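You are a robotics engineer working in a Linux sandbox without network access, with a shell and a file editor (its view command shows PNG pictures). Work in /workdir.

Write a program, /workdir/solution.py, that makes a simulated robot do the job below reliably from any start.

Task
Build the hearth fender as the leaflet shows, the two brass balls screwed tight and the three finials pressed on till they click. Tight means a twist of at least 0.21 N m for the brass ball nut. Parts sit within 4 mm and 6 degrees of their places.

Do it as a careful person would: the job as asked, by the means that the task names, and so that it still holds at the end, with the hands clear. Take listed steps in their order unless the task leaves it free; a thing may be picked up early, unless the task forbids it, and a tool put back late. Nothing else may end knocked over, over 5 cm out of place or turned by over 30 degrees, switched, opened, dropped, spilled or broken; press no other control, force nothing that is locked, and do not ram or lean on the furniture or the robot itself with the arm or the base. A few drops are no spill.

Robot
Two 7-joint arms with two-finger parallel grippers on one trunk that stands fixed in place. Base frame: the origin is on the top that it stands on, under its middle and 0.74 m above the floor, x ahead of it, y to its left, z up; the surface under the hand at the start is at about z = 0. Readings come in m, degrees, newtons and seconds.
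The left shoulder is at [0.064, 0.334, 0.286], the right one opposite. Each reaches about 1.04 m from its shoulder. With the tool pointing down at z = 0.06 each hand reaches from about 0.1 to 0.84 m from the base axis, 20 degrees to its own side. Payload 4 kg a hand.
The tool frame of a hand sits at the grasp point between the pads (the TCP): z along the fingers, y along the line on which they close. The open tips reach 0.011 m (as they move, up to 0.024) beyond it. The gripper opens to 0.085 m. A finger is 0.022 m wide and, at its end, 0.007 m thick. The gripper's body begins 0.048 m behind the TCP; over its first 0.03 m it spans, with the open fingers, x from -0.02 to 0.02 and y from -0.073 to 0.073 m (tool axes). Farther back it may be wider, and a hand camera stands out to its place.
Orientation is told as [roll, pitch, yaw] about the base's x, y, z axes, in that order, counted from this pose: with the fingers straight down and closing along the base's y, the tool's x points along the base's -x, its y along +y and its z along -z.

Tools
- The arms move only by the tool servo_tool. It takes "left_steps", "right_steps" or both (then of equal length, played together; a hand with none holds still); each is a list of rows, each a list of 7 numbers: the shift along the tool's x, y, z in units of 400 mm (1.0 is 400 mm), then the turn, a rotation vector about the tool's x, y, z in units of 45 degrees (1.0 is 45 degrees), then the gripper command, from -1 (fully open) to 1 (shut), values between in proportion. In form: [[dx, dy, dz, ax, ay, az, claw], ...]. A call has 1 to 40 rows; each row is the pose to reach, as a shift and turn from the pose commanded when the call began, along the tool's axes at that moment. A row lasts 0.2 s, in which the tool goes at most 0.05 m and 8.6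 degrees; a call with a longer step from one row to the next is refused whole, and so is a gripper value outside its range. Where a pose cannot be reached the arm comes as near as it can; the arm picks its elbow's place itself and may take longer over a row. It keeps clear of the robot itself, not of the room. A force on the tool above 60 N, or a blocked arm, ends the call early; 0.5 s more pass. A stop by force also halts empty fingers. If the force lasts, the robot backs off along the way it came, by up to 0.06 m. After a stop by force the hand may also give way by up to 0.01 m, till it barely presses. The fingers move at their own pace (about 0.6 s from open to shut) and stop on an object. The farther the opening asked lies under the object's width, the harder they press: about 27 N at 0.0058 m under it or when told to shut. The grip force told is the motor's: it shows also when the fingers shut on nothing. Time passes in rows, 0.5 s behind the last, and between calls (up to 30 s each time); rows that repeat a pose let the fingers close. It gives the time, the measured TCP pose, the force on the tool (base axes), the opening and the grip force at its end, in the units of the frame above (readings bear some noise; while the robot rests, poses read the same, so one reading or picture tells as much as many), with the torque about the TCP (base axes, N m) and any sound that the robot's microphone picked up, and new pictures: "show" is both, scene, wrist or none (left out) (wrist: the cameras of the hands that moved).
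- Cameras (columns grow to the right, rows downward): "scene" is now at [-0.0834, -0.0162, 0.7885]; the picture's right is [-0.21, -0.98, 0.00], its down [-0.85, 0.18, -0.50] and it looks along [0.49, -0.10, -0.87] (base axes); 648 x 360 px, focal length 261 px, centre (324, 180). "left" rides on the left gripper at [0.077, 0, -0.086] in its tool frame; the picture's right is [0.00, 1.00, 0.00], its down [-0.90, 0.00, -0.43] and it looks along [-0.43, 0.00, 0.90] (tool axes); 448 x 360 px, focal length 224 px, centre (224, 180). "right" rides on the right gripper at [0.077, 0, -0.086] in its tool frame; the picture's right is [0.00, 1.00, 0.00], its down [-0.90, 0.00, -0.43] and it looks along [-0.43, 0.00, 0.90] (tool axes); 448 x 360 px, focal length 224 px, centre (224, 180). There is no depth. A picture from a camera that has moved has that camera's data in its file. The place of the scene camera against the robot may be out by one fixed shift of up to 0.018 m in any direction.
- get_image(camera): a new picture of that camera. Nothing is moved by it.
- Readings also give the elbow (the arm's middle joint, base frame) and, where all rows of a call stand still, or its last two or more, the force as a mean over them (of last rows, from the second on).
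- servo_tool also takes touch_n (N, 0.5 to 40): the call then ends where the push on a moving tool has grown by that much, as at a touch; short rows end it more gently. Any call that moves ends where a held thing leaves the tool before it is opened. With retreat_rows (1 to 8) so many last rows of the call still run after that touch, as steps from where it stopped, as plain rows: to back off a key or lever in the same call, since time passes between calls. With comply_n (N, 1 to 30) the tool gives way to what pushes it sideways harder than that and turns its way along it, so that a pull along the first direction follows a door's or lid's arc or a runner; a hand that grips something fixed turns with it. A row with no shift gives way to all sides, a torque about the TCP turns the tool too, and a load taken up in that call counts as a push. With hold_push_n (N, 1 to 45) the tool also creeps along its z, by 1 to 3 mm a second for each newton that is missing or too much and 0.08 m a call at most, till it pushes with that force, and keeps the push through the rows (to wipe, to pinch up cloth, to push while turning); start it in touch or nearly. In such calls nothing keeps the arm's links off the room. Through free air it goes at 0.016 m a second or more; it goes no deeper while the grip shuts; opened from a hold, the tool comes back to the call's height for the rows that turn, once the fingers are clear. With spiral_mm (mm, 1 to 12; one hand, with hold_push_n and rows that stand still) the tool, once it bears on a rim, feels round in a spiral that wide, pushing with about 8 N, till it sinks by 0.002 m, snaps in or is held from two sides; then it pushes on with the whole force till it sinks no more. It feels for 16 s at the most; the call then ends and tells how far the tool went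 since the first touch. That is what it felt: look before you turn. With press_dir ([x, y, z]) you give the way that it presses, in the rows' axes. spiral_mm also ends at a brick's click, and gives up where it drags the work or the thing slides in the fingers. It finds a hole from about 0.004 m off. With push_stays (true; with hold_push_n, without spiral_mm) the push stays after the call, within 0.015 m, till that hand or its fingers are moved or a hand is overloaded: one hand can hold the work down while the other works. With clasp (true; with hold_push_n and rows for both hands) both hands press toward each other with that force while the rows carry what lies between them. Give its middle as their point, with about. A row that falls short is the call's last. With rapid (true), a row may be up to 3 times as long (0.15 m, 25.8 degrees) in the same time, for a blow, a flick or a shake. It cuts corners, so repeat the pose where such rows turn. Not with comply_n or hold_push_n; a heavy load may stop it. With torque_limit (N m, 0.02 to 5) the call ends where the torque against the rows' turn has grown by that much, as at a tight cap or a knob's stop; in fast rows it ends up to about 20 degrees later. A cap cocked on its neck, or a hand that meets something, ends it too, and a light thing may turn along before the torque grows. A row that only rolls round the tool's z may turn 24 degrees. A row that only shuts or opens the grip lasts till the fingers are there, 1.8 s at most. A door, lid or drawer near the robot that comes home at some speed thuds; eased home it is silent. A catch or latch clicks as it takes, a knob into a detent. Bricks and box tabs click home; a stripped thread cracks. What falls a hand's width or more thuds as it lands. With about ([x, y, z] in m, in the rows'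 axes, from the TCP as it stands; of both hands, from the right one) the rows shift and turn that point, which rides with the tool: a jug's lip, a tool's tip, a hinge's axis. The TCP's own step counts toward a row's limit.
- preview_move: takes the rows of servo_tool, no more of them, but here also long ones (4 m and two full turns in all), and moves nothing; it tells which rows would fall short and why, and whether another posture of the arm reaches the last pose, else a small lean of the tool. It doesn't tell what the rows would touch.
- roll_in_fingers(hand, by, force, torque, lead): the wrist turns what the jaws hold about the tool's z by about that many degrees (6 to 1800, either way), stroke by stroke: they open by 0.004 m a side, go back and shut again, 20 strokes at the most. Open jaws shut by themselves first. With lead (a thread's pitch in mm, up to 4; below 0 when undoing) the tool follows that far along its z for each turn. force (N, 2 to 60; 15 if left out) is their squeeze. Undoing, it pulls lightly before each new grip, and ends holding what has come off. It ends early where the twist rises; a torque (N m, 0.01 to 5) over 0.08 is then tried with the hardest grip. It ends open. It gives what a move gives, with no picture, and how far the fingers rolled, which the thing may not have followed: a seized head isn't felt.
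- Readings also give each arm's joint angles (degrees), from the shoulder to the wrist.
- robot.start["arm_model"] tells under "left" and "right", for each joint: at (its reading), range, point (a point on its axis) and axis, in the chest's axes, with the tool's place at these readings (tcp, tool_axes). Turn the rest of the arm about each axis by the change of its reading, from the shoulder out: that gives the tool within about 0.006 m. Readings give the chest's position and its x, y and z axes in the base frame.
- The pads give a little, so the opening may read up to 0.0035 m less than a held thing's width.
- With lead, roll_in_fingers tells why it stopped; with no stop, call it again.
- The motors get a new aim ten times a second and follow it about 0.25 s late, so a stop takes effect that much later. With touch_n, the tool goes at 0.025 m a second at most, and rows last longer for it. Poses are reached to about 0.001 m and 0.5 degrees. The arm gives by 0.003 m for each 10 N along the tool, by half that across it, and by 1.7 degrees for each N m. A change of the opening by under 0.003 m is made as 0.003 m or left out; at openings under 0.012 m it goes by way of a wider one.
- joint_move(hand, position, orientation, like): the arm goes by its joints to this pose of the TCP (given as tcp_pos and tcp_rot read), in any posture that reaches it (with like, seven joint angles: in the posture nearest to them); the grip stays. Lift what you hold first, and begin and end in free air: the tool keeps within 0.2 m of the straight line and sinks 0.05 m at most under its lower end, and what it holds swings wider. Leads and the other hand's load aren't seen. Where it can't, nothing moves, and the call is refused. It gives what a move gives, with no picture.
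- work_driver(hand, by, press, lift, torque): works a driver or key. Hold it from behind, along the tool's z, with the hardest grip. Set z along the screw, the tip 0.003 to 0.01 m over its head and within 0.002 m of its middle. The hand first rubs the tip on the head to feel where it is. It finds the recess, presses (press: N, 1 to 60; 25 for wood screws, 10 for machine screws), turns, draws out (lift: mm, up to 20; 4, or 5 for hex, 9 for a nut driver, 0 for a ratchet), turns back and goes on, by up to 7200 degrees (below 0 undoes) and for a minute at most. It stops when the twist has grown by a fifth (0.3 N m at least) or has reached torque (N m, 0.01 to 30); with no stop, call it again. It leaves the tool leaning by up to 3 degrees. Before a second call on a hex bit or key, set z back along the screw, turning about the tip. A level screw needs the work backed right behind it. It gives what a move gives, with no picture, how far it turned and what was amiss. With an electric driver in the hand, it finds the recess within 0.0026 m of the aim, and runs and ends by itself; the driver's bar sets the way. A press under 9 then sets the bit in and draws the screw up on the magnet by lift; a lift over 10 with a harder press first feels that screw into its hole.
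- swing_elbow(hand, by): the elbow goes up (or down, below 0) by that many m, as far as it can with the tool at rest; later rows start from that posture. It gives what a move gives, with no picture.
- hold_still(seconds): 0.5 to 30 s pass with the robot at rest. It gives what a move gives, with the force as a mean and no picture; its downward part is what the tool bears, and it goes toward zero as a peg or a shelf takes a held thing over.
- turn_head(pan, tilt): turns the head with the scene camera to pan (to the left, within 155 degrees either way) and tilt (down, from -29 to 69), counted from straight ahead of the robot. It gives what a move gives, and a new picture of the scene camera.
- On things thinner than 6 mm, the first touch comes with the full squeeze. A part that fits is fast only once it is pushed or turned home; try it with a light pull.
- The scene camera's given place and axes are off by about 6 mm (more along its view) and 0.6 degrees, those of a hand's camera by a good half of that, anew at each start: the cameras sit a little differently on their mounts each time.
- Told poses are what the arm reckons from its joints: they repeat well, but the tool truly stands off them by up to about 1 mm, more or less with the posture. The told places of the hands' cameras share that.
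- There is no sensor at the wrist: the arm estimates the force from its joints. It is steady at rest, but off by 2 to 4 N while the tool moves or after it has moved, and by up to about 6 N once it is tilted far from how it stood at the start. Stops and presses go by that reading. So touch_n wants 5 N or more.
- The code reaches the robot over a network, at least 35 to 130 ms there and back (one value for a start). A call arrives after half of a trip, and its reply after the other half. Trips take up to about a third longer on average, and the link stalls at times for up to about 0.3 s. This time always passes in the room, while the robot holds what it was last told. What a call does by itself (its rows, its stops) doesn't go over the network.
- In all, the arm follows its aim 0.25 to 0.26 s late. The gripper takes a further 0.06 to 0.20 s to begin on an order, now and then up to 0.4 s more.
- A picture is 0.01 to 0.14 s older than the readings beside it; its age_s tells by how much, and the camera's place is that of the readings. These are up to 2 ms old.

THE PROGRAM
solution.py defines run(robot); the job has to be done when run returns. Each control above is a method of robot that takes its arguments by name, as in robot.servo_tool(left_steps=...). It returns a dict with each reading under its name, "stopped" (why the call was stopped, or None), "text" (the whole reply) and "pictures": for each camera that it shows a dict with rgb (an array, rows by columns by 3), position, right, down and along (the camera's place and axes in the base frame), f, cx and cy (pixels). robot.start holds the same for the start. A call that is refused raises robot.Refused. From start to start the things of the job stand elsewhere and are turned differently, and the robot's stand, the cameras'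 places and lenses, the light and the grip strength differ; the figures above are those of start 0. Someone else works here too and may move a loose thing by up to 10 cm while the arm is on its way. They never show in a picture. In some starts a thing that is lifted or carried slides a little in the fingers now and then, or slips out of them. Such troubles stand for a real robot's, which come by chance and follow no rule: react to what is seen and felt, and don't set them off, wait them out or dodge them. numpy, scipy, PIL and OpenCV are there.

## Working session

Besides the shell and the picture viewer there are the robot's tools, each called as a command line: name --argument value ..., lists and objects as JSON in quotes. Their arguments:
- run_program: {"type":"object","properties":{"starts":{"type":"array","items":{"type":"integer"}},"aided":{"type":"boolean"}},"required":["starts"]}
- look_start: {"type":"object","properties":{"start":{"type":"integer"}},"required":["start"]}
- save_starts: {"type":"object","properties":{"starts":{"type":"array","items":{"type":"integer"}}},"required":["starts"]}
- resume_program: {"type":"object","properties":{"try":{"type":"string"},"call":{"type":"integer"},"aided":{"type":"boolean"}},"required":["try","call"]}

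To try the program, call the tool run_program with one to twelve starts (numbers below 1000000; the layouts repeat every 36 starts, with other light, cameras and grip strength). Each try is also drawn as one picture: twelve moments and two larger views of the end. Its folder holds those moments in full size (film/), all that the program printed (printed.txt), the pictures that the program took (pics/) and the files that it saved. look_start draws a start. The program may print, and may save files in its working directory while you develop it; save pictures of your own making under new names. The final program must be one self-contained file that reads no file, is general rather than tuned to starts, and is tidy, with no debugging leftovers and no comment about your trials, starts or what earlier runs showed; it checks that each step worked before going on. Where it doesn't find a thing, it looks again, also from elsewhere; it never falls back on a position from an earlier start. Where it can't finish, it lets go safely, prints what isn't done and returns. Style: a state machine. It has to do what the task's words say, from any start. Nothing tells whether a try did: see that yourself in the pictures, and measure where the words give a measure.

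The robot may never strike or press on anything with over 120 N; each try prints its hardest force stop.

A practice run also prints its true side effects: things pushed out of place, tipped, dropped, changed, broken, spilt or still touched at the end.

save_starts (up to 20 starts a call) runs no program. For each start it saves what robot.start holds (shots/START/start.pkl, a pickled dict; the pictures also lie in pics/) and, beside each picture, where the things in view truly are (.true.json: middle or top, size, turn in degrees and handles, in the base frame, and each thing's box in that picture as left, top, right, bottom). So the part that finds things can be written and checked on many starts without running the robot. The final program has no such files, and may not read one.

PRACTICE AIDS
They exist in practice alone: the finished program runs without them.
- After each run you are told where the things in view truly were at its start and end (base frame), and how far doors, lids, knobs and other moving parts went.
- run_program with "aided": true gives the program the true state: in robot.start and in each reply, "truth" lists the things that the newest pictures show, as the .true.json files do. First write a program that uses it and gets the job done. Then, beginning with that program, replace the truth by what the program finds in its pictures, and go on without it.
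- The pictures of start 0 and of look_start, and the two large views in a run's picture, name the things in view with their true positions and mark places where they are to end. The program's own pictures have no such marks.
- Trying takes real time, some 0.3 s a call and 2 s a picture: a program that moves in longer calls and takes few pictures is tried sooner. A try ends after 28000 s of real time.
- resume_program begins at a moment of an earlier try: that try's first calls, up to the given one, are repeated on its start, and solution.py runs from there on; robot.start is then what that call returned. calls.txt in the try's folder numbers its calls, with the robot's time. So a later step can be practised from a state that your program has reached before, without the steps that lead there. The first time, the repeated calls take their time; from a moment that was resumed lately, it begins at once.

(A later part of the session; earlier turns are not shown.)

```bash
cd /workdir; cat src/c1_pictures.py src/c2_fitting.py
```

```text
# ----------------------------------------------------------------------------- pictures

def lookup(image, uv, outside=0.0):
    """Values of an image at (column, row) places of any shape."""
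    flat = np.nan_to_num(uv.reshape(-1, 2)).astype(np.float32)
    padded = np.resize(flat, (-(-max(len(flat), 1) // 512), 512, 2))
    values = cv2.remap(image, padded, None, cv2.INTER_LINEAR, borderValue=(outside,) * 4)
    return values.reshape(-1, *image.shape[2:])[:len(flat)].reshape(*uv.shape[:-1], *image.shape[2:])


def ramp(values, low, high):
    return np.clip((values - low) / (high - low), 0, 1)


class Camera:
    """What is learnt about one camera: how it sits off its told place, and the bench's colour in it."""

    def __init__(self):
        self.error = np.eye(4)
        self.samples = []

    def learn(self, picture):
        patch = np.stack(np.meshgrid(np.arange(0.08, 0.42, 0.008), np.arange(-0.3, 0.4, 0.008), 0), -1)
        uv = picture.project(patch.reshape(-1, 3))
        colours = lookup(cv2.blur(picture.rgb, (3, 3)), uv[picture.shows(uv)])
        self.samples.append(np.log(colours + 1.0))

    def bench_colour(self):
        logs = np.vstack(self.samples)
        warmth = logs[:, 0] - logs[:, 2]
        counts, edges = np.histogram(warmth, np.arange(0.2, 1.0, 0.01))
        usual = edges[ndimage.gaussian_filter1d(counts.astype(float), 3).argmax()]
        near = logs[np.abs(warmth - usual) < 0.1]
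        return np.exp(np.median(near - near.mean(1, keepdims=True), 0)).astype(np.float32)


class Picture:
    """A picture with its camera's pose, and the robot's own parts masked out."""

    def __init__(self, data, camera, robot_parts):
        self.camera, self.rgb, self.focal = camera, np.asarray(data["rgb"], np.float32), data["f"]
        self.centre = np.array([data["cx"], data["cy"]]) - 0.5
        axes = np.column_stack([data["right"], data["down"], data["along"]])
        self.told = pose(Rotation.from_matrix(axes).as_matrix(), data["position"])
        self.develop()
        self.clear = 1 - self.silhouette(robot_parts, 2)
        self.clear[[0, 1, -2, -1]] = self.clear[:, [0, 1, -2, -1]] = 0

    def develop(self):
        """Take up the camera's newest calibration."""
        self.pose = self.told @ self.camera.error
        self.eye = self.pose[:3, 3]

    def local(self, points):
        return (points - self.eye) @ self.pose[:3, :3]

    def project(self, points):
        local = self.local(points)
        return np.where(local[..., 2:] > 0.01, self.centre + self.focal * local[..., :2]
                        / np.maximum(local[..., 2:], 0.01), -1e3)

    def rays(self, uv):
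        return np.concatenate([(uv - self.centre) / self.focal, np.ones_like(uv[..., :1])], -1) @ self.pose[:3, :3].T

    def shows(self, uv):
        return lookup(self.clear, uv) > 0.99

    def silhouette(self, things, grow=0):
        mask = np.zeros(self.rgb.shape[:2], np.uint8)
        for thing in things:
            for solid in thing.shape.solids:
                local = self.local(carry(thing.pose, solid.vertices))
                ahead, behind = local[local[:, 2] > 0.012], local[local[:, 2] <= 0.012]
                if not len(ahead):
                    continue
                share = (ahead[:, None, 2:] - 0.012) / (ahead[:, None, 2:] - behind[:, 2:])
                local = np.vstack([ahead, (ahead[:, None] + share * (behind - ahead[:, None])).reshape(-1, 3)])
                uv = self.centre + self.focal * local[:, :2] / local[:, 2:]
                cv2.fillConvexPoly(mask, cv2.convexHull(np.int32(uv * 8)), 1, shift=3)
        return cv2.dilate(mask, np.ones((2 * grow + 1,) * 2, np.uint8)).astype(np.float32)

    def colour(self):
        """Brightness, and the excess of red and of green over the bench's hue."""
        red, green, blue = (cv2.GaussianBlur(self.rgb, (0, 0), 0.6) / self.camera.bench_colour()).transpose(2, 0, 1)
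        return np.dstack([(red + green + blue) / 3, red - blue, green - (red + blue) / 2])

    def tones(self):
        """For each pixel, how much it looks like iron (or anything grey), brass, pale wood or the bare bench."""
        light = self.colour[..., 0]
        warm, yellow = (self.colour[..., k] / (light + 5) for k in (1, 2))
        plain = ramp(warm, -0.2, -0.1) * ramp(-yellow, -0.12, -0.07) * self.clear
        small, share = (cv2.resize(image, None, fx=1 / 8, fy=1 / 8, interpolation=cv2.INTER_AREA)
                        for image in (light * plain, plain))
        filled = cv2.GaussianBlur(small, (0, 0), 3) / (cv2.GaussianBlur(share, (0, 0), 3) + 1e-6)
        small = np.where(share > 0.5, small / (share + 1e-6), filled).clip(1, 255).astype(np.uint8)
        usual = cv2.resize(cv2.medianBlur(small, 2 * int(0.013 * self.focal / self.eye[2]) + 3), light.shape[::-1])
        pale = np.log((light + 5) / (usual + 5.0))
        glare = ramp(cv2.blur(self.rgb[..., 0], (3, 3)), 235, 250)
        gold = ramp(yellow, 0.08, 0.13)
        iron = ramp(-warm - 0.12 * pale.clip(-1, 0) - 0.1 * glare, 0.11, 0.22) * ramp(-yellow, -0.06, -0.02)
        brass = np.maximum(gold, glare * ramp(pale, 0.25, 0.4) * ramp(self.rgb[..., 1], 235, 250))
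        wood = ramp(warm.clip(0, None) / 0.25 + pale.clip(0, None) / 0.45, 0.55, 0.9) * (1 - iron) * (1 - gold)
        tones = {"iron": iron, "brass": brass, "wood": wood, "bench": (1 - iron) * (1 - brass) * (1 - wood)}
        return {name: np.float32(image) for name, image in tones.items()}
# ----------------------------------------------------------------------------- fitting shapes to pictures

def freedom(x, y, z, roll, pitch, yaw):
    """How far a pose may be off along and about three axes, given in mm and degrees."""
    return np.append(np.array([x, y, z]) * MM, np.radians([roll, pitch, yaw]))


ON_BENCH, ANY_WAY = freedom(20, 20, 0.3, 0.2, 0.2, 20), freedom(20, 20, 15, 15, 15, 20)
CAMERA_PLAY = freedom(4, 4, 4, 0.5, 0.5, 0.5)


def within(polygon, uv):
    """Which places lie in a convex polygon."""
    sides = np.roll(polygon, -1, 0) - polygon
    offsets = uv[:, None] - polygon
    turns = sides[:, 0] * offsets[..., 1] - sides[:, 1] * offsets[..., 0]
    return (turns >= 0).all(1) | (turns <= 0).all(1)


class Outline:
    """Points on the edges of a thing that a picture should show, with their outward normals in it."""

    def __init__(self, thing, picture, screens, most=350):
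        self.thing, self.picture = thing, picture
        shape, ends, inward, owner, on_hull = thing.shape, [], [], [], []
        openings = []

        def add(points, pairs, sign, index, hull):
            for pair in pairs:
                ends.append(points[list(pair)])
                inward.append((*points.mean(0), sign))
                owner.append(index)
                on_hull.append(hull)

        for index, solid in enumerate(shape.solids):
            points = carry(thing.pose, solid.vertices)
            if picture.local(points)[:, 2].min() > 0.015:
                hull = cv2.convexHull(np.float32(picture.project(points)), returnPoints=False).ravel()
                pairs = list(zip(hull, np.roll(hull, -1)))
                add(points, pairs, 1, index, True)
                taken = {frozenset(pair) for pair in pairs}
                add(points, [pair for pair in solid.creases if frozenset(pair) not in taken], 1, -1, False)
        for solid in shape.holes + shape.pits:
            rims = sorted((carry(thing.pose, face) for face in solid.faces),
                          key=lambda rim: np.linalg.norm(rim.mean(0) - picture.eye))
            if picture.local(np.vstack(rims))[:, 2].min() > 0.015:
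                pairs = [(k - 1, k) for k in range(len(rims[0]))]
                add(rims[0], pairs, -1, 0, solid in shape.holes)
                if solid in shape.holes:
                    add(rims[1], pairs, -1, -2, True)
                    openings.append([picture.project(rim) for rim in rims])
        self.points, self.normals, self.outer = np.zeros((0, 3)), np.zeros((0, 2)), np.zeros(0, bool)
        self.wanted = 1
        if ends:
            self.sample(np.array(ends), np.array(inward), np.array(owner), np.array(on_hull), openings, screens, most)

    def sample(self, ends, inward, owner, on_hull, openings, screens, most):
        picture, thing = self.picture, self.thing
        uv, depth = picture.project(ends), picture.local(ends)[..., 2]
        lengths = np.linalg.norm(uv[:, 1] - uv[:, 0], axis=1) + 1e-9
        total = np.cumsum(lengths)
        marks = np.arange(0.3, total[-1], max(1.5, total[-1] / (4 * most)))
        edge = np.searchsorted(total, marks)
        share = (1 - (total[edge] - marks) / lengths[edge])[:, None]
        place = uv[edge, 0] + share * (uv[edge, 1] - uv[edge, 0])
        share = share * depth[edge, :1] / (share * depth[edge, :1] + (1 - share) * depth[edge, 1:])
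        points = ends[edge, 0] + share * (ends[edge, 1] - ends[edge, 0])
        normals = unit((uv[edge, 1] - uv[edge, 0])[:, ::-1] * (1, -1))
        away = np.sum(normals * (place - picture.project(inward[edge, :3])), 1)
        normals *= (np.where(away < 0, -1, 1) * inward[edge, 3])[:, None]
        owner, beyond = owner[edge], place + 1.3 * normals
        through = np.zeros(len(place), bool)
        for near, far in openings:
            through |= within(near, beyond) & within(far, beyond)
        outer = on_hull[edge] & ((lookup(picture.silhouette([thing]), beyond + 0.5 * normals) < 0.5) | through)
        own = Obstacles([thing]).hides(picture.eye, points)
        own[owner.clip(0, None), np.arange(len(owner))] &= owner == -1
        joint = np.array([s.round for s in thing.shape.solids])[owner.clip(0, None)] & (inward[edge, 3] > 0)
        keep = outer | ~(own.any(0) | (owner == -2) | joint)
        self.wanted = max(1, (keep & outer).sum())
        keep &= picture.shows(place)
        keep[keep] = ~screens.hides(picture.eye, points[keep], MM).any(0)
        self.in_sight = (keep & outer).sum() / self.wanted
        keep = np.flatnonzero(keep)[::1 + int(keep.sum() / (1.5 * most))]
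        self.points, self.normals, self.outer = carry(inverse(thing.pose), points[keep]), normals[keep], outer[keep]

    def profiles(self, offsets):
        """Along each normal: how strong an edge is there, and whether it parts the thing's tone from another."""
        picture = self.picture
        uv = picture.project(carry(self.thing.pose, self.points))[:, None] + offsets[:, None] * self.normals[:, None]
        step = 0.75 * self.normals[:, None]
        before, after = lookup(picture.colour, uv - step), lookup(picture.colour, uv + step)
        light = (before + after)[..., 0].mean(1, keepdims=True) / 2 + 12
        strength = np.linalg.norm((after - before) * (1, 2, 4), axis=-1) / light * picture.shows(uv)
        inner, outer = (lookup(picture.tones[self.thing.shape.tone], uv + k * step) for k in (-2, 2))
        if self.thing.shape.tone == "iron":
            inner = np.maximum(inner, 0.6 * ramp((after - before)[..., 0] / light, 0.12, 0.3))
        return strength, inner, outer

    def match(self, window):
        """For each point how far along its normal the best edge lies, and that edge's weight."""
        offsets = np.linspace(-2, 2, 17 + 8 * int(window / 3)) * window
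        strength, inner, outer = self.profiles(offsets)
        kind = np.where(self.outer[:, None], 0.3 + 0.7 * inner * (1 - outer), 0.3)
        peak = (strength[:, 1:-1] >= strength[:, :-2]) & (strength[:, 1:-1] >= strength[:, 2:])
        worth = (kind * strength / (strength + 0.15))[:, 1:-1] * peak
        best = (worth * np.exp(-0.5 * (offsets[1:-1] / window) ** 2)).argmax(1)
        rows = np.arange(len(best))
        left, middle, right = (strength[rows, best + k] for k in range(3))
        fine = np.clip(0.5 * (right - left) / (2 * middle - left - right + 1e-9), -0.5, 0.5)
        return offsets[best + 1] + fine * (offsets[1] - offsets[0]), worth[rows, best] ** 1.5

    def slopes(self, frame):
        """How the points move along their normals when the thing shifts and turns in this frame."""
        picture, points = self.picture, carry(self.thing.pose, self.points)
        local = picture.local(points)
        sideways = np.sum(self.normals * local[:, :2], 1) / local[:, 2]
        push = np.column_stack([self.normals, -sideways]) * picture.focal / local[:, 2:]
        push = push @ picture.pose[:3, :3].T @ frame[:3, :3]
        return np.hstack([push, np.cross(carry(inverse(frame), points), push)])


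def nudge(step):
    return pose(Rotation.from_rotvec(step[3:]).as_matrix(), step[:3])


def adjust(things, pictures, play, slop, others=(), frame=None, cameras=()):
    """Move some things as one body, and the given cameras, till the edges in the pictures agree.

    play is the freedom in the frame; slop is how far off the edges are looked for. Gives the doubt that is left.
    """
    frame = shift(*np.mean([t.middle for t in things], 0)) if frame is None else frame
    starts, errors = [t.pose for t in things], [c.error for c in cameras]
    screens = [Obstacles([o for o in (*things, *others) if o is not t]) for t in things]
    spread_ = np.concatenate([play] + [CAMERA_PLAY] * len(cameras))
    state, normal = np.zeros(len(spread_)), np.diag(spread_ ** -2.0)
    for stage in (1, 0.5, 0.25, 0):
        outlines = [Outline(t, p, s) for p in pictures for t, s in zip(things, screens)]
        for _ in range(3):
            normal, gradient = np.diag(spread_ ** -2.0), -state / spread_ ** 2
            for outline in (o for o in outlines if len(o.points)):
                picture = outline.picture
                window = max(1.1, stage * slop * picture.focal / np.linalg.norm(outline.thing.middle - picture.eye))
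                miss, weight = outline.match(window)
                weight = weight / (1 + (miss / (0.6 * window)) ** 2) / (0.5 + 0.2 * window) ** 2
                slopes = np.hstack([outline.slopes(frame @ shift(*state[:3]))]
                                   + [-outline.slopes(picture.pose) * (c is picture.camera) for c in cameras])
                normal += slopes.T @ (weight[:, None] * slopes)
                gradient += slopes.T @ (weight * miss)
            state = state + np.linalg.solve(normal, gradient)
            for thing, start in zip(things, starts):
                thing.pose = frame @ nudge(state[:6]) @ inverse(frame) @ start
            for k, (camera, error) in enumerate(zip(cameras, errors)):
                camera.error = error @ nudge(state[6 * k + 6:6 * k + 12])
            for picture in pictures:
                picture.develop()
    return np.sqrt(np.diag(np.linalg.inv(normal)))[:6]


def agreement(thing, pictures, others=(), bench=None):
    """The share of a thing's outline that the pictures bear out, and how many whole outlines they hold."""
    others = [o for o in others if o is not thing]
    screens, good, seen = Obstacles(others), 0.0, 0.0
    for picture in pictures:
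        outline = Outline(thing, picture, screens)
        if outline.outer.sum() < 6:
            continue
        points = carry(thing.pose, outline.points)
        scale = max(1.0, 0.8 * MM * picture.focal / np.linalg.norm(thing.middle - picture.eye))
        strength, inner, outer = outline.profiles(np.linspace(-1, 1, 5) * scale)
        beyond = picture.project(points) + 2 * scale * outline.normals
        alike = [o for o in others if o.shape.tone == thing.shape.tone]
        blind = (lookup(picture.silhouette(alike, 1), beyond) > 0.5) | ~picture.shows(beyond)
        if bench is not None and thing.shape.tone == "iron":
            blind |= ~bench.behind(picture, beyond)
        parted = ramp((inner - outer).max(1), 0.15, 0.55)
        edged = ramp(strength.max(1), 0.08, 0.2) * inner.max(1)
        weight = np.where(blind, 0.2, 1) * outline.outer * outline.in_sight / outline.outer.sum()
        good += np.sum(weight * np.where(blind, edged, parted))
        seen += weight.sum()
    return good / (seen + 0.02), seen
```

```bash
cd /workdir; cat src/c3_search.py src/f_plans.py
```

```text
# ----------------------------------------------------------------------------- searching the bench

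CELL = 3 * MM
LEVELS = np.array([4, 12, 22, 34, 43, 56, 76, 100, 128, 160, 190]) * MM


def plan_view(picture, image, corner, size, height, cell=CELL):
    """An image of the picture as it falls on a grid at this height; rows go with y, columns with x."""
    plane = np.column_stack([cell * EX, cell * EY, np.append(corner, height) - picture.eye])
    lens = np.array([[picture.focal, 0, picture.centre[0]], [0, picture.focal, picture.centre[1]], [0, 0, 1]])
    return cv2.warpPerspective(image, lens @ picture.pose[:3, :3].T @ plane, tuple(map(int, size)),
                               flags=cv2.INTER_LINEAR | cv2.WARP_INVERSE_MAP)


def steepness(picture):
    """For each pixel the sine of its ray's dip; zero where the robot is in the way."""
    rows, columns = picture.clear.shape
    uv = np.stack(np.meshgrid(np.arange(columns), np.arange(rows)), -1)
    return np.float32((-unit(picture.rays(uv))[..., 2]).clip(0, None) * picture.clear)


class Bench:
    """The bench top as a rectangle, with the wall behind one of its long sides."""

    def __init__(self, pictures):
        corner, cell, size = np.array([-0.4, -1.4]), 0.008, (230, 350)
        bare = sum(plan_view(p, p.tones["bench"] * (steepness(p) > 0.45), corner, size, 0, cell) for p in pictures)
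        seen = sum(plan_view(p, np.float32(steepness(p) > 0.45), corner, size, 0, cell) for p in pictures)
        labels = ndimage.label(ndimage.binary_opening((bare > 0.6 * seen) & (seen > 0.9), np.ones((4, 4))))[0]
        places = corner + cell * np.stack(np.meshgrid(*map(np.arange, size)), -1)
        ahead = labels[(np.abs(places - (0.25, 0)) < (0.2, 0.3)).all(-1) & (labels > 0)]
        top = np.isin(labels, np.flatnonzero(np.bincount(ahead) > 0.05 * len(ahead)))
        points, rim = places[top], places[ndimage.binary_dilation(top) & ~top & (bare < 0.6 * seen) & (seen > 0.9)]

        def width(degrees):
            return np.ptp(np.percentile(points @ heading(degrees)[:2], (0.2, 99.8)))

        def straightness(degrees):
            across = rim @ heading(degrees)[:2]
            return np.sum(ndimage.gaussian_filter1d(np.histogram(across, np.arange(-2, 2, 0.002))[0] * 1.0, 3) ** 2)

        back = heading(max(min(range(180), key=width) + np.arange(-5, 5, 0.2), key=straightness))
        across = points @ back[:2]
        if np.sum(across > across.max() - 0.25) > np.sum(across < across.min() + 0.25):
            back = -back        # the leaflets stand before the wall and hide much of the top there
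        self.axes = np.array([np.cross(back, EZ), back])
        self.low, self.high = np.percentile(points @ self.axes[:, :2].T, (0.05, 99.95), axis=0)
        self.wall = np.append(back, self.high[1] + 0.035)

    def contains(self, points, margin=0.0):
        places = points @ self.axes.T
        return ((places > self.low + margin) & (places < self.high - margin)).all(-1)

    def behind(self, picture, uv):
        rays = picture.rays(uv)
        return self.contains(picture.eye + rays * picture.eye[2] / np.maximum(-rays[:, 2:], 1e-3), 0.01)


def rested(shape, rotation, rise=0.0):
    """The pose in which a shape, turned so, touches the bench with its middle over the origin."""
    at = rotation @ shift(*-shape.middle)
    return shift(z=rise - carry(at, shape.vertices)[:, 2].min()) @ at


def rests(shape):
    """The poses in which a shape stays on the bench."""
    tilts = {RING: (90, 0), NUT: (0, 70), FINIAL: (89, 0), POST: (0, 87.3), TWISTED: (0, 90), KNUCKLED: (95.2, 0)}
    return [rested(shape, turn(EY, tilt)) for tilt in tilts.get(shape, [0])]


def odd_rests(shape):
    """Poses of a shape that lies on other things, or has fallen."""
    long_ = shape in BARS + RAILS
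    lying = turn(EY, 0 if shape in RAILS else 90)
    poses = [rested(shape, turn(EY, tilt) @ lying, rise * MM)
             for tilt in ((0, 14, -14, 30, -30) if long_ else (0, 25, -25)) for rise in (0, 12, 26, 42)]
    return poses + [rested(shape, turn(EX, roll)) for roll in (90, 180) if shape in RAILS]


def scattered(points, count):
    """So many of the points, spread evenly."""
    chosen, gaps = [], np.full(len(points), np.inf)
    for _ in range(min(count, len(points))):
        chosen.append(gaps.argmax())
        gaps = np.minimum(gaps, np.linalg.norm(points - points[chosen[-1]], axis=1))
    return points[chosen]


def stencil(shape, rest):
    """Points of the search levels that lie in a resting shape, and points close around it."""
    corners = carry(rest, shape.vertices)
    low, high = corners.min(0), corners.max(0)
    step = max(1.5 * MM, np.sqrt(np.prod((high - low)[:2])) / 50)
    levels = LEVELS[(LEVELS > low[2]) & (LEVELS < high[2])]
    levels = levels if len(levels) else LEVELS[[np.abs(LEVELS - (low[2] + high[2]) / 2).argmin()]]
    grid = np.stack(np.meshgrid(*(np.arange(a - 0.012, b + 0.012, step) for a, b in zip(low[:2], high[:2])), levels), -1)
    grid = grid.reshape(-1, 3)
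    depth = shape.distance(carry(inverse(rest), grid))
    return scattered(grid[depth < depth.min().clip(-3 * MM, None) + 1.8 * MM], 150), scattered(grid[np.abs(depth - 6 * MM) < 3 * MM], 150)


class Field:
    """How much each place over a part of the bench looks like each tone, as a mean over some pictures."""

    def __init__(self, pictures, bench, low, high):
        self.corner = np.asarray(low[:2]) - 0.15
        size = ((np.asarray(high[:2]) + 0.15 - self.corner) / CELL).astype(int)
        sums = np.zeros((len(LEVELS), size[1], size[0], 4), np.float32)
        for picture in pictures:
            weight = ramp(steepness(picture), 0.35, 1) ** 2 / np.float32(picture.eye[2])
            image = np.dstack([picture.tones[t] * weight for t in ("iron", "brass", "wood")] + [weight])
            for level, height in enumerate(LEVELS):
                if height < picture.eye[2] - 0.05:
                    sums[level] += plan_view(picture, image, self.corner, size, height)
        self.maps = {t: sums[..., k] / (sums[..., 3] + 0.03) for k, t in enumerate(("iron", "brass", "wood"))}
        places = self.corner + CELL * np.stack(np.meshgrid(*map(np.arange, size)), -1)
        self.wanted = ((places > low[:2]) & (places < high[:2])).all(-1)
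        self.wanted &= bench.contains(np.dstack([places, 0 * places[..., :1]]))

    def means(self, tone, points, cells, yaws):
        """For each cell and yaw the tone's mean over the points, turned by that yaw and put on that cell."""
        field = self.maps[tone]
        turned = np.round(points @ spins(EZ, yaws).transpose(0, 2, 1) / CELL).astype(np.int32)
        levels = np.abs(points[:, 2:] - LEVELS).argmin(1)
        offsets = (levels * field.shape[1] + turned[..., 1]) * field.shape[2] + turned[..., 0]
        return np.stack([field.take(cells[:, None] + row, mode="clip").mean(1) for row in offsets], 1)

    def proposals(self, shape, rest, count):
        """The likeliest poses of a resting shape, each with its score."""
        inside, outside = stencil(shape, rest)
        anchor = inside[np.linalg.norm(inside - inside.mean(0), axis=1).argmin()]
        inside, outside = inside - anchor * (1, 1, 0), outside - anchor * (1, 1, 0)
        radius = np.linalg.norm(inside[:, :2], axis=1).max()
        notch = min(2.5 * CELL / radius, 0.5)
        likely = (self.maps[shape.tone][np.abs(LEVELS - anchor[2]).argmin()] > 0.4) & self.wanted
        likely &= ndimage.distance_transform_cdt(likely) * CELL < (0.1 if shape is LEAFLET else 0.055)
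        likely[::2, ::2] = likely[1::2, 1::2] = False
        cells, yaws, width = np.flatnonzero(likely), np.arange(0, 2 * np.pi, notch), likely.shape[1]

        def scores(points, cells, yaws):
            return (self.means(shape.tone, inside[:points], cells, yaws)
                    - self.means(shape.tone, outside[:points], cells, yaws))

        cells = cells[np.argsort(-scores(14, cells, yaws).max(1))[:1500]]
        table, found = scores(60, cells, yaws), []
        around = (np.arange(-3, 4)[:, None] * width + np.arange(-3, 4)).ravel()
        while len(found) < count and table.size and table.max() > 0.12:
            row, column = np.unravel_index(table.argmax(), table.shape)
            near, fine = cells[row] + around, yaws[column] + np.linspace(-notch, notch, 5)
            close = scores(150, near, fine)
            k, j = np.unravel_index(close.argmax(), close.shape)
            place = self.corner + CELL * np.array([near[k] % width, near[k] // width])
            found.append((close.max(), shift(*place) @ turn(EZ, np.degrees(fine[j])) @ shift(*-anchor[:2]) @ rest))
            gaps = np.hypot(cells % width - cells[row] % width, cells // width - cells[row] // width) * CELL
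            table[gaps < max(0.012, 0.35 * radius)] = 0
        return found


def best_views(thing, pictures, count):
    """The pictures that show the most of a thing from nearest."""
    corners = carry(thing.pose, thing.shape.vertices)
    worth = [p.shows(p.project(corners)).mean() ** 2 / np.linalg.norm(thing.middle - p.eye) for p in pictures]
    return [pictures[k] for k in np.argsort(worth)[::-1][:count] if worth[k] > 0.15]


def overlaps(thing, others):
    """Whether a good part of a thing would lie in another one."""
    core = carry(thing.pose, filling(thing.shape))
    return any(np.mean(o.shape.distance(carry(inverse(o.pose), core)) < MM) > 0.25 for o in others
               if np.linalg.norm(o.middle - thing.middle) < 0.3)


@functools.cache
def filling(shape):
    spheres = shape.spheres[shape.spheres[:, 3] > 0]
    points = (spheres[:, None, :3] + 0.7 * spheres[:, None, 3:] * np.vstack([np.eye(3), -np.eye(3)])).reshape(-1, 3)
    return scattered(points[shape.distance(points) < 0], 40)


def examine(thing, pictures, known, bench, plays):
    """Fit a thing with each of these freedoms and keep the best; a later one has to be clearly better."""
    views, start, results = best_views(thing, pictures, 5), thing.pose, []
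    for k, play in enumerate(plays if views else ()):
        thing.pose = start
        adjust([thing], views, play, 7 * MM, known)
        score, seen = agreement(thing, views, known, bench)
        results.append((score * min(1, 0.6 + seen / 2) - 0.03 * k, k, thing.pose))
        if score < 0.35 and k == 0:
            break
    thing.score, _, thing.pose = max(results, default=(0, 0, start))
    return thing


def discover(shape, count, field, pictures, known, bench, sure=0.68):
    """Up to so many things of this shape that are not yet known, the surest first."""
    found = []
    for poses, plays in ((rests(shape), [ON_BENCH] + [ANY_WAY] * (shape in BARS + RAILS)),
                         (odd_rests(shape) if shape in PARTS else [], [ANY_WAY])):
        proposals = sorted((p for rest in poses for p in field.proposals(shape, rest, count + 4)), key=lambda p: -p[0])
        proposals = [(Thing(shape, at), contrast) for contrast, at in proposals]
        proposals = [p for p in proposals if not overlaps(p[0], known + found)][:2 * count + 5]
        for thing, contrast in proposals:
            examine(thing, pictures, known + found, bench, plays).score *= ramp(contrast, -0.1, 0.3); thing.contrast = contrast
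        things = sorted((thing for thing, _ in proposals), key=lambda t: -t.score)
        for thing in things:
            if thing.score > sure and len(found) < count and not overlaps(thing, known + found):
                found.append(thing)
        DEBUG.append((shape.name, [((t.score, t.contrast), t.middle.round(3).tolist()) for t in things[:count + 3]]))
        if len(found) == count:
            break
    return found


DEBUG = []
# ----------------------------------------------------------------------------- plans

APPROACH, TIP_ROOM, HAND_ROOM = 0.07, 1.5 * MM, 3 * MM
FROM_ABOVE = pose(TOOL_DOWN)


def twins(shape):
    """The turns that leave a part looking the same."""
    if shape in RAILS:
        turns = [np.eye(4), turn(EZ, 180)]
        return turns + [t @ shift(z=RAIL_THICKNESS) @ turn(EX, 180) for t in turns if shape is BRASS]
    turns = [turn(EZ, a) for a in range(0, 360, 90 if shape in BARS else 15)]
    return turns + [t @ turn(EX, 180) for t in turns if shape is RING]


def holds(shape):
    """Ways to hold a part: (point between the pads with the tool's axes, width, depth in the fingers, cost)."""
    leans = (0, 15, -15, 25, -25, 35, -35, 45, -45, 55, -55, 65, -65)
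    if shape in BARS:
        spots = [(160, 19, 0), (166, 12, 0.2), (140, 14, 0.3), (112, 11, 0.5), (45, 11, 2)]
        spots = [s for s in spots if shape is KNUCKLED or s[0] > 130 or shape is (POST if s[0] < 50 else TWISTED)]
        return [(shift(z=z * MM) @ turn(EY, lean) @ FROM_ABOVE, 12 * MM, depth * MM, cost)
                for z, depth, cost in spots for lean in (*leans, 75, -75, 90, -90, 110, -110)]
    if shape in RAILS:
        width = 26 * MM if shape is CHANNEL else 24 * MM
        return [(shift(x * MM, 0, 7 * MM) @ turn(EY, lean) @ FROM_ABOVE, width, 6 * MM, abs(x) / 30 + abs(lean) / 20)
                for x in (0, 15, -15, 30, -30) for lean in leans[:7]]
    if shape is RING:
        by_faces = [(turn(EX, 90) @ shift(z=RING_RADIUS) @ FROM_ABOVE, 12 * MM, depth * MM, cost)
                    for depth, cost in ((24, 0), (14, 0.4))]
        return by_faces + [(turn(EY, lean) @ FROM_ABOVE, 2 * RING_RADIUS, 8 * MM, 1) for lean in leans]
    height, width = (BALL_MIDDLE, 31 * MM) if shape is NUT else (BUD_BELLY, 24 * MM)
    return [(shift(z=height) @ turn(EY, lean) @ FROM_ABOVE, width, 10 * MM, 0)
            for lean in (*leans, 75, -75, 90, -90, 115, -115, 135, -135)]


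def lean_of(tool):
    return angle(tool[..., :3, 2], -EZ)


class Grip:
    """The tool's pose in the frame of a part, for the pose in which the part lies now."""

    def __init__(self, part, frame, width, depth, cost):
        self.frame, self.width, self.depth, self.cost = frame, width, depth, cost
        self.fit(part.pose)

    def fit(self, at):
        """Raise the tool where the finger tips would meet the bench."""
        tip = tip_reach(self.width)
        tool = at @ self.frame @ shift(z=self.depth - tip)
        corners = itertools.product((-11 * MM, 11 * MM), (-self.width / 2 - 14 * MM, self.width / 2 + 14 * MM), [tip])
        self.raised = max(0.0, TIP_ROOM - carry(tool, list(corners))[:, 2].min())
        self.tool = inverse(at) @ shift(z=self.raised) @ tool
        self.bite = self.depth + self.raised * tool[2, 2]


class Reach:
    """A straight stretch of an arm between free air and a grip, with the fingers' opening."""

    def __init__(self, arm, poses, opening, cost):
        self.arm, self.poses, self.opening, self.cost = arm, poses, opening, cost
        self.postures = None

    def solve(self, room):
        """Find the postures at its beginning, the best first. Tells whether there are any."""
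        if self.postures is None:
            way = [p for a, b in zip(self.poses, self.poses[1:]) for p in line(a, b, 0.08)]
            first, _, cost = self.arm.postures_along(self.poses[:1] + way, room)
            cost = cost + 0.15 * np.abs(first - self.arm.q).max(1, initial=0)
            self.postures = first[np.argsort(cost)]
            self.strain = cost.min(initial=np.inf)
        return len(self.postures) > 0


def hand_room(room, tool, width, plays):
    """The first of these plays of the fingers with which the hand comes freely to the tool pose, and its cost."""
    way = [tool @ shift(z=-back) for back in (0, 0.012, 0.028, 0.048, APPROACH)]
    best = None
    for k, play in enumerate(plays):
        opening = min(FULL_GAP, width + play)
        free = room.around(hand_shape(round(opening / MM)).spheres, way).min()
        cost = 0.3 * k + max(0, 1 - free / (8 * MM))
        if free > HAND_ROOM and (best is None or cost < best[1]):
            best = opening, cost
        if free > 4 * MM or free < -12 * MM:
            break
    return best
```

```bash
cd /workdir; cat src/e_arm.py dev/mech.py
```

```text
# ----------------------------------------------------------------------------- arms

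TOOL_DOWN = np.diag([-1.0, 1.0, -1.0])
CAMERA_MOUNT = pose(np.column_stack([EY, unit((-0.9027, 0, -0.4302)), unit((-0.4302, 0, 0.9027))]),
                    (0.077, 0, -0.086))
PARKED, HOVERING = np.radians([[0, -20, 0, 60, 0, 60, 0], [0, -6, 0, 58, 0, 110, 0]])
LINK_RADIUS = 0.058
ROBOT_MARGIN, TRAVEL_MARGIN = 0.02, 0.018


class Room:
    """What the moving arm has to keep clear of."""

    def __init__(self, arm, things, wall):
        self.things, self.wall = Obstacles(things), wall
        self.body = Obstacles([Thing(MAST, np.eye(4)), Thing(HEAD, np.eye(4))] + arm.other.body())
        self.column = Obstacles(arm.body()[:1])

    def clearance(self, centres, radii, own_column=True):
        free = np.minimum(self.things.clearance(centres, radii), (centres[..., 2] - radii).min(1) + 5 * MM)
        for body in (self.body, self.column)[:1 + own_column]:
            free = np.minimum(free, body.clearance(centres, radii, 0.04 + ROBOT_MARGIN) - ROBOT_MARGIN)
        return np.minimum(free, (self.wall[3] - centres @ self.wall[:3] - radii).min(1))

    def around(self, spheres, poses):
        return self.clearance(carry(np.array(poses), spheres[:, :3]), spheres[:, 3])


class Arm:
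    """One arm: its readings, its plans in joint space and its moves."""

    def __init__(self, link, side):
        self.link, self.side, self.other = link, side, None
        start = link.reply
        self.chain = Chain(start["arm_model"][side],
                           pose(np.array(start["chest axes"]).T, start["chest position"]))
        self.camera_error = np.eye(4)
        self.opening = FULL_GAP
        self.load = None            # the thing in the fingers, with its pose in the tool frame

    def reading(self, name):
        return np.array(self.link.reply[f"{self.side}_{name}"], float)

    @property
    def tool(self):
        turned = Rotation.from_euler("xyz", self.reading("tcp_rot"), degrees=True).as_matrix()
        return pose(turned @ TOOL_DOWN, self.reading("tcp_pos"))

    @property
    def q(self):
        return np.radians(self.reading("joint angles"))

    @property
    def gap(self):
        return float(np.clip(self.reading("finger_gap"), 0, FULL_GAP))

    def body(self):
        """Column, upper arm, forearm and hand as they stand."""
        shoulder, elbow, wrist = self.chain.forward(self.q[None])[1][0, [1, 3, 5]] / MM
        radius = LINK_RADIUS / MM
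        links = [strut(self.chain.shoulder / MM * (1, 1, 0), self.chain.shoulder / MM + 50 * EZ, 50)]
        links += [strut(a - 45 * unit(b - a), b + 45 * unit(b - a), radius)
                  for a, b in ((shoulder, elbow), (elbow, wrist))]
        return ([Thing(Shape("link", None, [link]), np.eye(4)) for link in links]
                + [Thing(hand_shape(round(self.gap / MM)), self.tool)])

    # ---- planning

    def link_clearance(self, q, room):
        """The free room around upper arm and forearm, and between upper arm and hand."""
        tools, points, _ = self.chain.forward(q)
        shoulder, elbow, wrist = (points[:, j, None] for j in (1, 3, 5))
        shares = np.linspace(0, 1, 7)[:, None]
        upper, fore = shoulder + shares * (elbow - shoulder), elbow + shares * (wrist - elbow)
        free = room.clearance(np.hstack([upper[:, 2:], fore]), np.full(12, LINK_RADIUS), own_column=False)
        hand = carry(tools, [(0, 0, -0.2), (0.05, 0, -0.15), (0.05, 0, -0.09), (0, 0, -0.06)])
        folded = np.linalg.norm(hand[:, :, None] - upper[:, None], axis=-1).min((1, 2)) - 0.125
        return np.minimum(free, folded)

    def postures_along(self, poses, room):
        """Postures at the first and the last pose from which the arm follows all of them; and their costs."""
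        first = self.chain.postures(poses[0])
        q = first = first[first[:, 5] > 0]
        cost = np.zeros(len(q))
        for target in poses:
            if not len(q):
                break
            moved, reached = self.chain.follow(q, target, 3)
            slack, free = np.degrees(self.chain.slack(moved)), self.link_clearance(moved, room)
            good = reached & (slack > 4) & (free > 0.012) & (np.abs(moved - q).max(1) < 0.6)
            strain = np.maximum(0, 1 - slack / 20) + np.maximum(0, 1 - free / 0.04)
            first, q, cost = first[good], moved[good], np.maximum(cost, strain)[good]
        if len(q):
            elbow = self.chain.forward(q)[1][:, 3] - self.chain.shoulder
            cost = cost + 2.5 * (0.42 - elbow[:, 2]) + 0.25 * np.abs(first[:, [2, 4]]).sum(1)
        return first, q, cost

    def moving_spheres(self):
        spheres = hand_shape(round(self.gap / MM)).spheres
        if self.load is None:
            return spheres
        load = self.load.shape.spheres
        return np.vstack([spheres, np.column_stack([carry(self.load.pose, load[:, :3]), load[:, 3]])])

    def route(self, goal, room):
        """Postures on the way to the goal, with free straight moves in joint space between them."""
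        spheres = self.moving_spheres()

        def clearance(q):
            return np.minimum(room.around(spheres, self.chain.forward(q)[0]), self.link_clearance(q, room))

        nodes = [self.q, goal, HOVERING, (self.q + goal) / 2]
        for q in (nodes[0], nodes[1], nodes[3]):
            tool = self.chain.forward(q[None])[0][0]
            inward = unit((self.chain.shoulder - tool[:3, 3]) * (1, 1, 0))
            for rise, pull in ((0.07, 0), (0.15, 0), (0.26, 0), (0.08, 0.08), (0.2, 0.15), (0.12, -0.12)):
                raised, reached = self.chain.follow(q[None], shift(*(rise * EZ + pull * inward)) @ tool, 7)
                if reached[0] and self.chain.slack(raised)[0] > 0.03:
                    nodes.append(raised[0])
        for swing in (-0.7, 0.7):
            nodes += [np.array([swing, *HOVERING[1:6], roll]) for roll in (self.q[6], goal[6])]
        nodes = np.array(nodes)
        tools, free = self.chain.forward(nodes)[0], clearance(nodes)

        def is_free(a, b):
            span = np.abs(nodes[b] - nodes[a]).max()
            length = max(span * 0.35, np.linalg.norm(tools[b, :3, 3] - tools[a, :3, 3]))
            shares = np.linspace(0, 1, int(length / 0.02) + 3)[1:-1]
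            need = np.minimum.reduce([np.full(len(shares), TRAVEL_MARGIN), free[a] - MM + 0.1 * length * shares,
                                      free[b] - MM + 0.1 * length * (1 - shares)])
            way = nodes[a] + shares[:, None] * (nodes[b] - nodes[a])
            return all((clearance(way[k::3]) >= need[k::3]).all() for k in range(min(3, len(way))))

        usable = [k for k in range(1, len(nodes)) if k == 1 or free[k] > TRAVEL_MARGIN]
        effort = np.abs(nodes[:, None] - nodes).max(-1) + 0.3
        queue, done = [(0.0, 0.0, (0,))], set()
        while queue:
            _, spent, way = heapq.heappop(queue)
            last = way[-1]
            if last in done or (len(way) > 1 and not is_free(way[-2], last)):
                continue
            if last == 1:
                return nodes[list(way[1:])]
            done.add(last)
            for k in usable:
                total = spent + effort[last, k]
                heapq.heappush(queue, (total + (k != 1) * effort[k, 1], total, way + (k,)))
        return None

    # ---- moving

    def travel(self, goal, room):
        """Go to a posture through free air. Tells whether it worked."""
        way = self.route(goal, room)
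        if way is None:
            return False
        for q in way:
            start = self.q
            legs = int(np.abs(q - start)[:6].max() / np.radians(75)) + 1
            for leg in range(1, legs + 1):
                if not self.jump(start + (q - start) * leg / legs):
                    return False
        return True

    def jump(self, q):
        if np.abs(q - self.q).max() < 0.005:
            return True
        tool = self.chain.forward(q[None])[0][0]
        angles = Rotation.from_matrix(tool[:3, :3] @ TOOL_DOWN).as_euler("xyz", degrees=True)
        try:
            reply = self.link.call("joint_move", hand=self.side, position=tool[:3, 3].tolist(),
                                   orientation=angles.tolist(), like=np.degrees(q).tolist())
        except self.link.refused:
            return False
        return not reply["stopped"] and apart(self.tool, tool)[0] < 0.01

    def rows(self, poses):
        here, claw = inverse(self.tool), float(np.clip(1 - 2 * self.opening / FULL_GAP, -1, 1))
        steps = [here @ target for target in poses]
        return {self.side + "_steps": [[*(s[:3, 3] / 0.4).tolist(), *(rotvec(s[:3, :3]) / (np.pi / 4)).tolist(), claw]
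                                       for s in steps]}

    def play(self, poses, **options):
        return self.link.call("servo_tool", **self.rows(poses), **options)

    def glide(self, target, step=0.025, rest=0, **options):
        """Move the tool on a straight line and stay there for some rows."""
        poses = line(self.tool, target, step) + [target] * rest
        for k in range(0, len(poses), 40):
            reply = self.play(poses[k:k + 40], **options)
            if reply["stopped"]:
                break
        return reply

    def can_glide(self, *targets):
        """Whether the robot itself finds these poses in reach, one after the other."""
        reply = self.link.ask("preview_move", **self.rows(targets))
        return "fall short" not in reply["text"]

    def set_fingers(self, opening):
        self.opening = float(np.clip(opening, 0, FULL_GAP))
        return self.play([self.tool] * 2)


class Link:
    """The robot's controls, with the newest readings."""

    def __init__(self, robot):
        self.robot, self.refused, self.reply = robot, robot.Refused, robot.start

    def ask(self, control, **arguments):
        return getattr(self.robot, control)(**arguments)

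    def call(self, control, **arguments):
        self.reply = self.ask(control, **arguments)
        return self.reply
import sys; sys.path.insert(0,'/workdir/dev')
import pickle
def thing_of(t):
    SH={s.name:s for s in (BASE,POST,TWISTED,KNUCKLED,CHANNEL,BRASS,RING,NUT,FINIAL,RACK,RING_BLOCK)}
    n=t['name']; c=np.array(t['centre'],float); yaw=t['yaw']; tilt=t['tilt']
    if n=='fender leaflet':
        p=shift(c[0],c[1],0)@turn(EZ,yaw)@shift(y=-0.0965); return Thing(LEAFLET_STAND,p)
    sh=SH[n]; R=turn(EZ,yaw)
    if sh is RING: R=R@turn(EX,90) if t['foot_top_z'][1]>0.03 else R
    elif sh is FINIAL and tilt>30: R=turn(EZ,yaw+180)@turn(EY,tilt)
    elif sh in BARS and tilt>30: R=turn(EZ,86.2)@turn(EY,tilt)
    return Thing(sh,shift(*c)@R@shift(*-sh.middle))
def say(tag,a):
    r=a.link.reply; s=a.side
    print(tag,r['time'],r[s+'_tcp_pos'],r[s+'_tcp_rot'],'F',r[s+'_contact_force'],'M',r[s+'_moment'],'gap',r[s+'_finger_gap'],r[s+'_grasp_force'],'|',extra(r),flush=True)
def extra(r):
    return ' / '.join(l for l in r['text'].split('\n') if not l.startswith(('left','right','time','chest','head')))[:400]
class Mech:
    def __init__(s,robot):
        if 'arm_model' not in robot.start: robot.start['arm_model']=pickle.load(open('/workdir/shots/0/start.pkl','rb'))['arm_model']
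        s.link=Link(robot); s.L,s.R=Arm(s.link,'left'),Arm(s.link,'right'); s.L.other,s.R.other=s.R,s.L
        d=pickle.load(open('/workdir/runs/008_start0/data.pkl','rb'))
        s.things=[thing_of(t) for t in d['truth']]
        s.things.append(Thing(RACK,shift(0.290,0.118,0)@turn(EZ,-68)))
        s.base=s.things[0]; s.wall=np.append(EX,0.8); s.n=0
    def of(s,sh): return [t for t in s.things if t.shape is sh]
    def room(s,a,*but): return Room(a,[t for t in s.things if t not in but],s.wall)
    def snap(s,a,tag):
        o=s.link.ask('get_image',camera=a.side); s.n+=1
        pickle.dump(dict(pic=o['pictures'][a.side],reply={k:v for k,v in s.link.reply.items() if k not in('pictures','truth')},truth=o.get('truth'),side=a.side,tag=tag),open(f'{s.n:02d}_{tag}.pkl','wb'))
        return o.get('truth')
    def park(s,a): print('park',a.travel(PARKED,s.room(a)))
    def plan(s,a,part,goal,lift,drop,ok=lambda f,g:True):
        room=s.room(a,part); c=[]
        for frame,w,d,cost in holds(part.shape):
            for tw in twins(part.shape):
                tool=part.pose@tw@frame
                if lean_of(tool)>66 or abs(tool[2,1])>0.12: continue
                g=Grip(part,tw@frame,w,d,cost)
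                if g.bite<2.5*MM or not ok(frame,g): continue
                for t2 in twins(part.shape):
                    at=goal@t2@g.tool
                    if lean_of(at)>70 or abs(at[2,1])>0.1: continue
                    c.append((cost+(lean_of(tool)/50)**2+(lean_of(at)/40)**2,len(c),g,goal@t2))
        c.sort(key=lambda x:x[:2]); picks={}; best=None
        for cost,_,g,P in c:
            if best and cost>best[0]-0.8: break
            if g not in picks:
                tool=part.pose@g.tool; h=hand_room(room,tool,g.width,(0.024,0.012,0.007)); picks[g]=None
                if h:
                    r=Reach(a,[tool@shift(z=-APPROACH),tool,shift(z=lift)@tool],*h)
                    if r.solve(room): picks[g]=r
            if not picks[g]: continue
            tool=P@g.tool; h=hand_room(room,tool,g.width,(0.016,0.008))
            if not h: continue
            r=Reach(a,[shift(z=drop)@tool,tool,tool@shift(z=-APPROACH)],*h)
            if not r.solve(room): continue
            tot=cost+r.cost+r.strain+picks[g].cost+picks[g].strain
            if not best or tot<best[0]: best=tot,g,P,picks[g],r
        print('plan',part.shape.name,best and (round(best[0],2),lean_of(part.pose@best[1].tool).round(),lean_of(best[2]@best[1].tool).round(),best[1].tool[:3,3].round(4),best[1].bite,best[3].opening,best[4].opening))
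        return best and best[1:]
    def pick(s,a,part,g,r):
        a.set_fingers(r.opening)
        assert a.travel(r.postures[0],s.room(a))
        a.glide(r.poses[0],rest=1); s.snap(a,'pre')
        a.glide(r.poses[1],step=0.015,rest=2); say('at',a)
        a.set_fingers(0); say('shut',a)
        a.glide(r.poses[2],step=0.015,rest=2); say('lifted',a)
        s.things.remove(part); a.load=Thing(part.shape,inverse(g.tool)); s.snap(a,'held')
    def over(s,a,r):
        assert a.travel(r.postures[0],s.room(a))
        a.glide(r.poses[0],rest=1); say('over',a); s.snap(a,'over')
    def leave(s,a,part,P,r):
        a.set_fingers(r.opening); say('open',a); a.load=None
        a.glide(a.tool@shift(z=-APPROACH),step=0.015); say('back',a)
        part.pose=P; s.things.append(part)
        for t in s.snap(a,'left') or []:
            if t['name']==part.shape.name: print('   ',t['name'],t['centre'],t['yaw'],t['tilt'])
    def slot(s,x,z): return s.base.pose@shift(x*MM,0,z)
    def z(s,a): print('  part z',(a.tool@a.load.pose)[2,3].round(4))
    def rail(s,a,part,z,x):
        g,P,r1,r2=s.plan(a,part,s.slot(0,z),0.05,0.235-z,lambda f,g:abs(abs(f[0,3])-x)<1e-4)
        s.pick(a,part,g,r1); s.over(a,r2)
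        a.glide(shift(z=-0.004)@r2.poses[1],step=0.003,touch_n=8); say('touch',a); s.z(a)
        if (a.tool@a.load.pose)[2,3]>z+0.01:
            s.snap(a,'stuck')
            a.play([a.tool]*3,hold_push_n=10,spiral_mm=3,press_dir=(-a.tool[2,:3]).tolist()); say('spiral',a); s.z(a)
            a.glide(shift(z=z-0.004-(a.tool@a.load.pose)[2,3])@a.tool,step=0.003,touch_n=8); say('touch',a); s.z(a)
        s.leave(a,part,P,r2)
    def ring(s,a,part,x):
        g,P,r1,r2=s.plan(a,part,s.slot(x,SOCKET_FLOOR+COLLAR+RAIL_THICKNESS+RING_RADIUS)@turn(EX,90),0.05,0.085,lambda f,g:g.width<0.02)
        s.pick(a,part,g,r1); s.over(a,r2)
        a.glide(shift(z=-0.004)@r2.poses[1],step=0.003,touch_n=8); say('touch',a); s.z(a)
        s.leave(a,part,P,r2)
    def bar(s,a,part,x,ok=lambda f,g:True):
        g,P,r1,r2=s.plan(a,part,s.slot(x,SOCKET_FLOOR),0.06,0.05,ok)
        s.pick(a,part,g,r1); s.over(a,r2)
        a.glide(shift(z=-0.015)@r2.poses[1],step=0.003,touch_n=8); say('touch',a)
        print('  foot z',(a.tool@a.load.pose)[2,3])
        a.play([a.tool]*3,hold_push_n=12,press_dir=(-a.tool[2,:3]).tolist()); say('push',a)
        print('  foot z',(a.tool@a.load.pose)[2,3])
        s.leave(a,part,P,r2)
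def built(m):
    p=m.of(POST); t=m.of(TWISTED)
    for part,x in zip((p[0],t[0],m.of(KNUCKLED)[0],t[1],p[1]),PLACES): part.pose=m.slot(x,SOCKET_FLOOR)
    m.of(CHANNEL)[0].pose=m.slot(0,SOCKET_FLOOR+COLLAR); m.of(BRASS)[0].pose=m.slot(0,SOCKET_FLOOR+SHOULDER+MM)
    r=m.of(RING)
    for part,x in zip((r[0],r[1],r[3]),(-90,-30,30)): part.pose=m.slot(x,0.165)@turn(EX,90)
def nut(m,a,part,x):
    g,P,r1,r2=m.plan(a,part,m.slot(x,0.198),0.05,0.04,lambda f,g:f[2,2]<-0.99)
    m.pick(a,part,g,r1); m.over(a,r2)
    a.glide(r2.poses[1],step=0.002,touch_n=6); say('touch',a); m.z(a); m.snap(a,'touch')
    a.play([a.tool]*3,hold_push_n=8,spiral_mm=3); say('spiral',a); m.z(a)
    for k in range(5):
        o=m.link.call('roll_in_fingers',hand=a.side,by=1080,force=30,torque=0.35,lead=1.25); say('roll',a); m.z(a)
        for t in m.snap(a,'rolled') or []:
            if t['name']==part.shape.name and t['centre'][2]>0.1: print('   ',t)
        if 'twist' in o['text'] or 'torque' in o['text'].split('moment')[-1]: break
    m.leave(a,part,P,r2)
def finial(m,a,part,x,ok):
    g,P,r1,r2=m.plan(a,part,m.slot(x,0.198),0.05,0.04,ok)
    m.pick(a,part,g,r1); m.over(a,r2)
    a.glide(shift(z=-0.003)@r2.poses[1],step=0.002,touch_n=6); say('touch',a); m.z(a); m.snap(a,'touch')
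    for f in(10,20,30,40):
        o=a.play([a.tool]*6,hold_push_n=f,press_dir=(-a.tool[2,:3]).tolist()); say('push%d'%f,a); m.z(a)
        if 'click' in o['text']: break
    m.snap(a,'pushed')
    m.leave(a,part,P,r2)
def run(robot):
    m=Mech(robot); L,R=m.L,m.R; built(m)
    nut(m,R,m.of(NUT)[0],120)
    f=m.of(FINIAL)
    m.park(R)
    finial(m,L,f[2],-60,lambda f,g:True)
    m.park(L)
```

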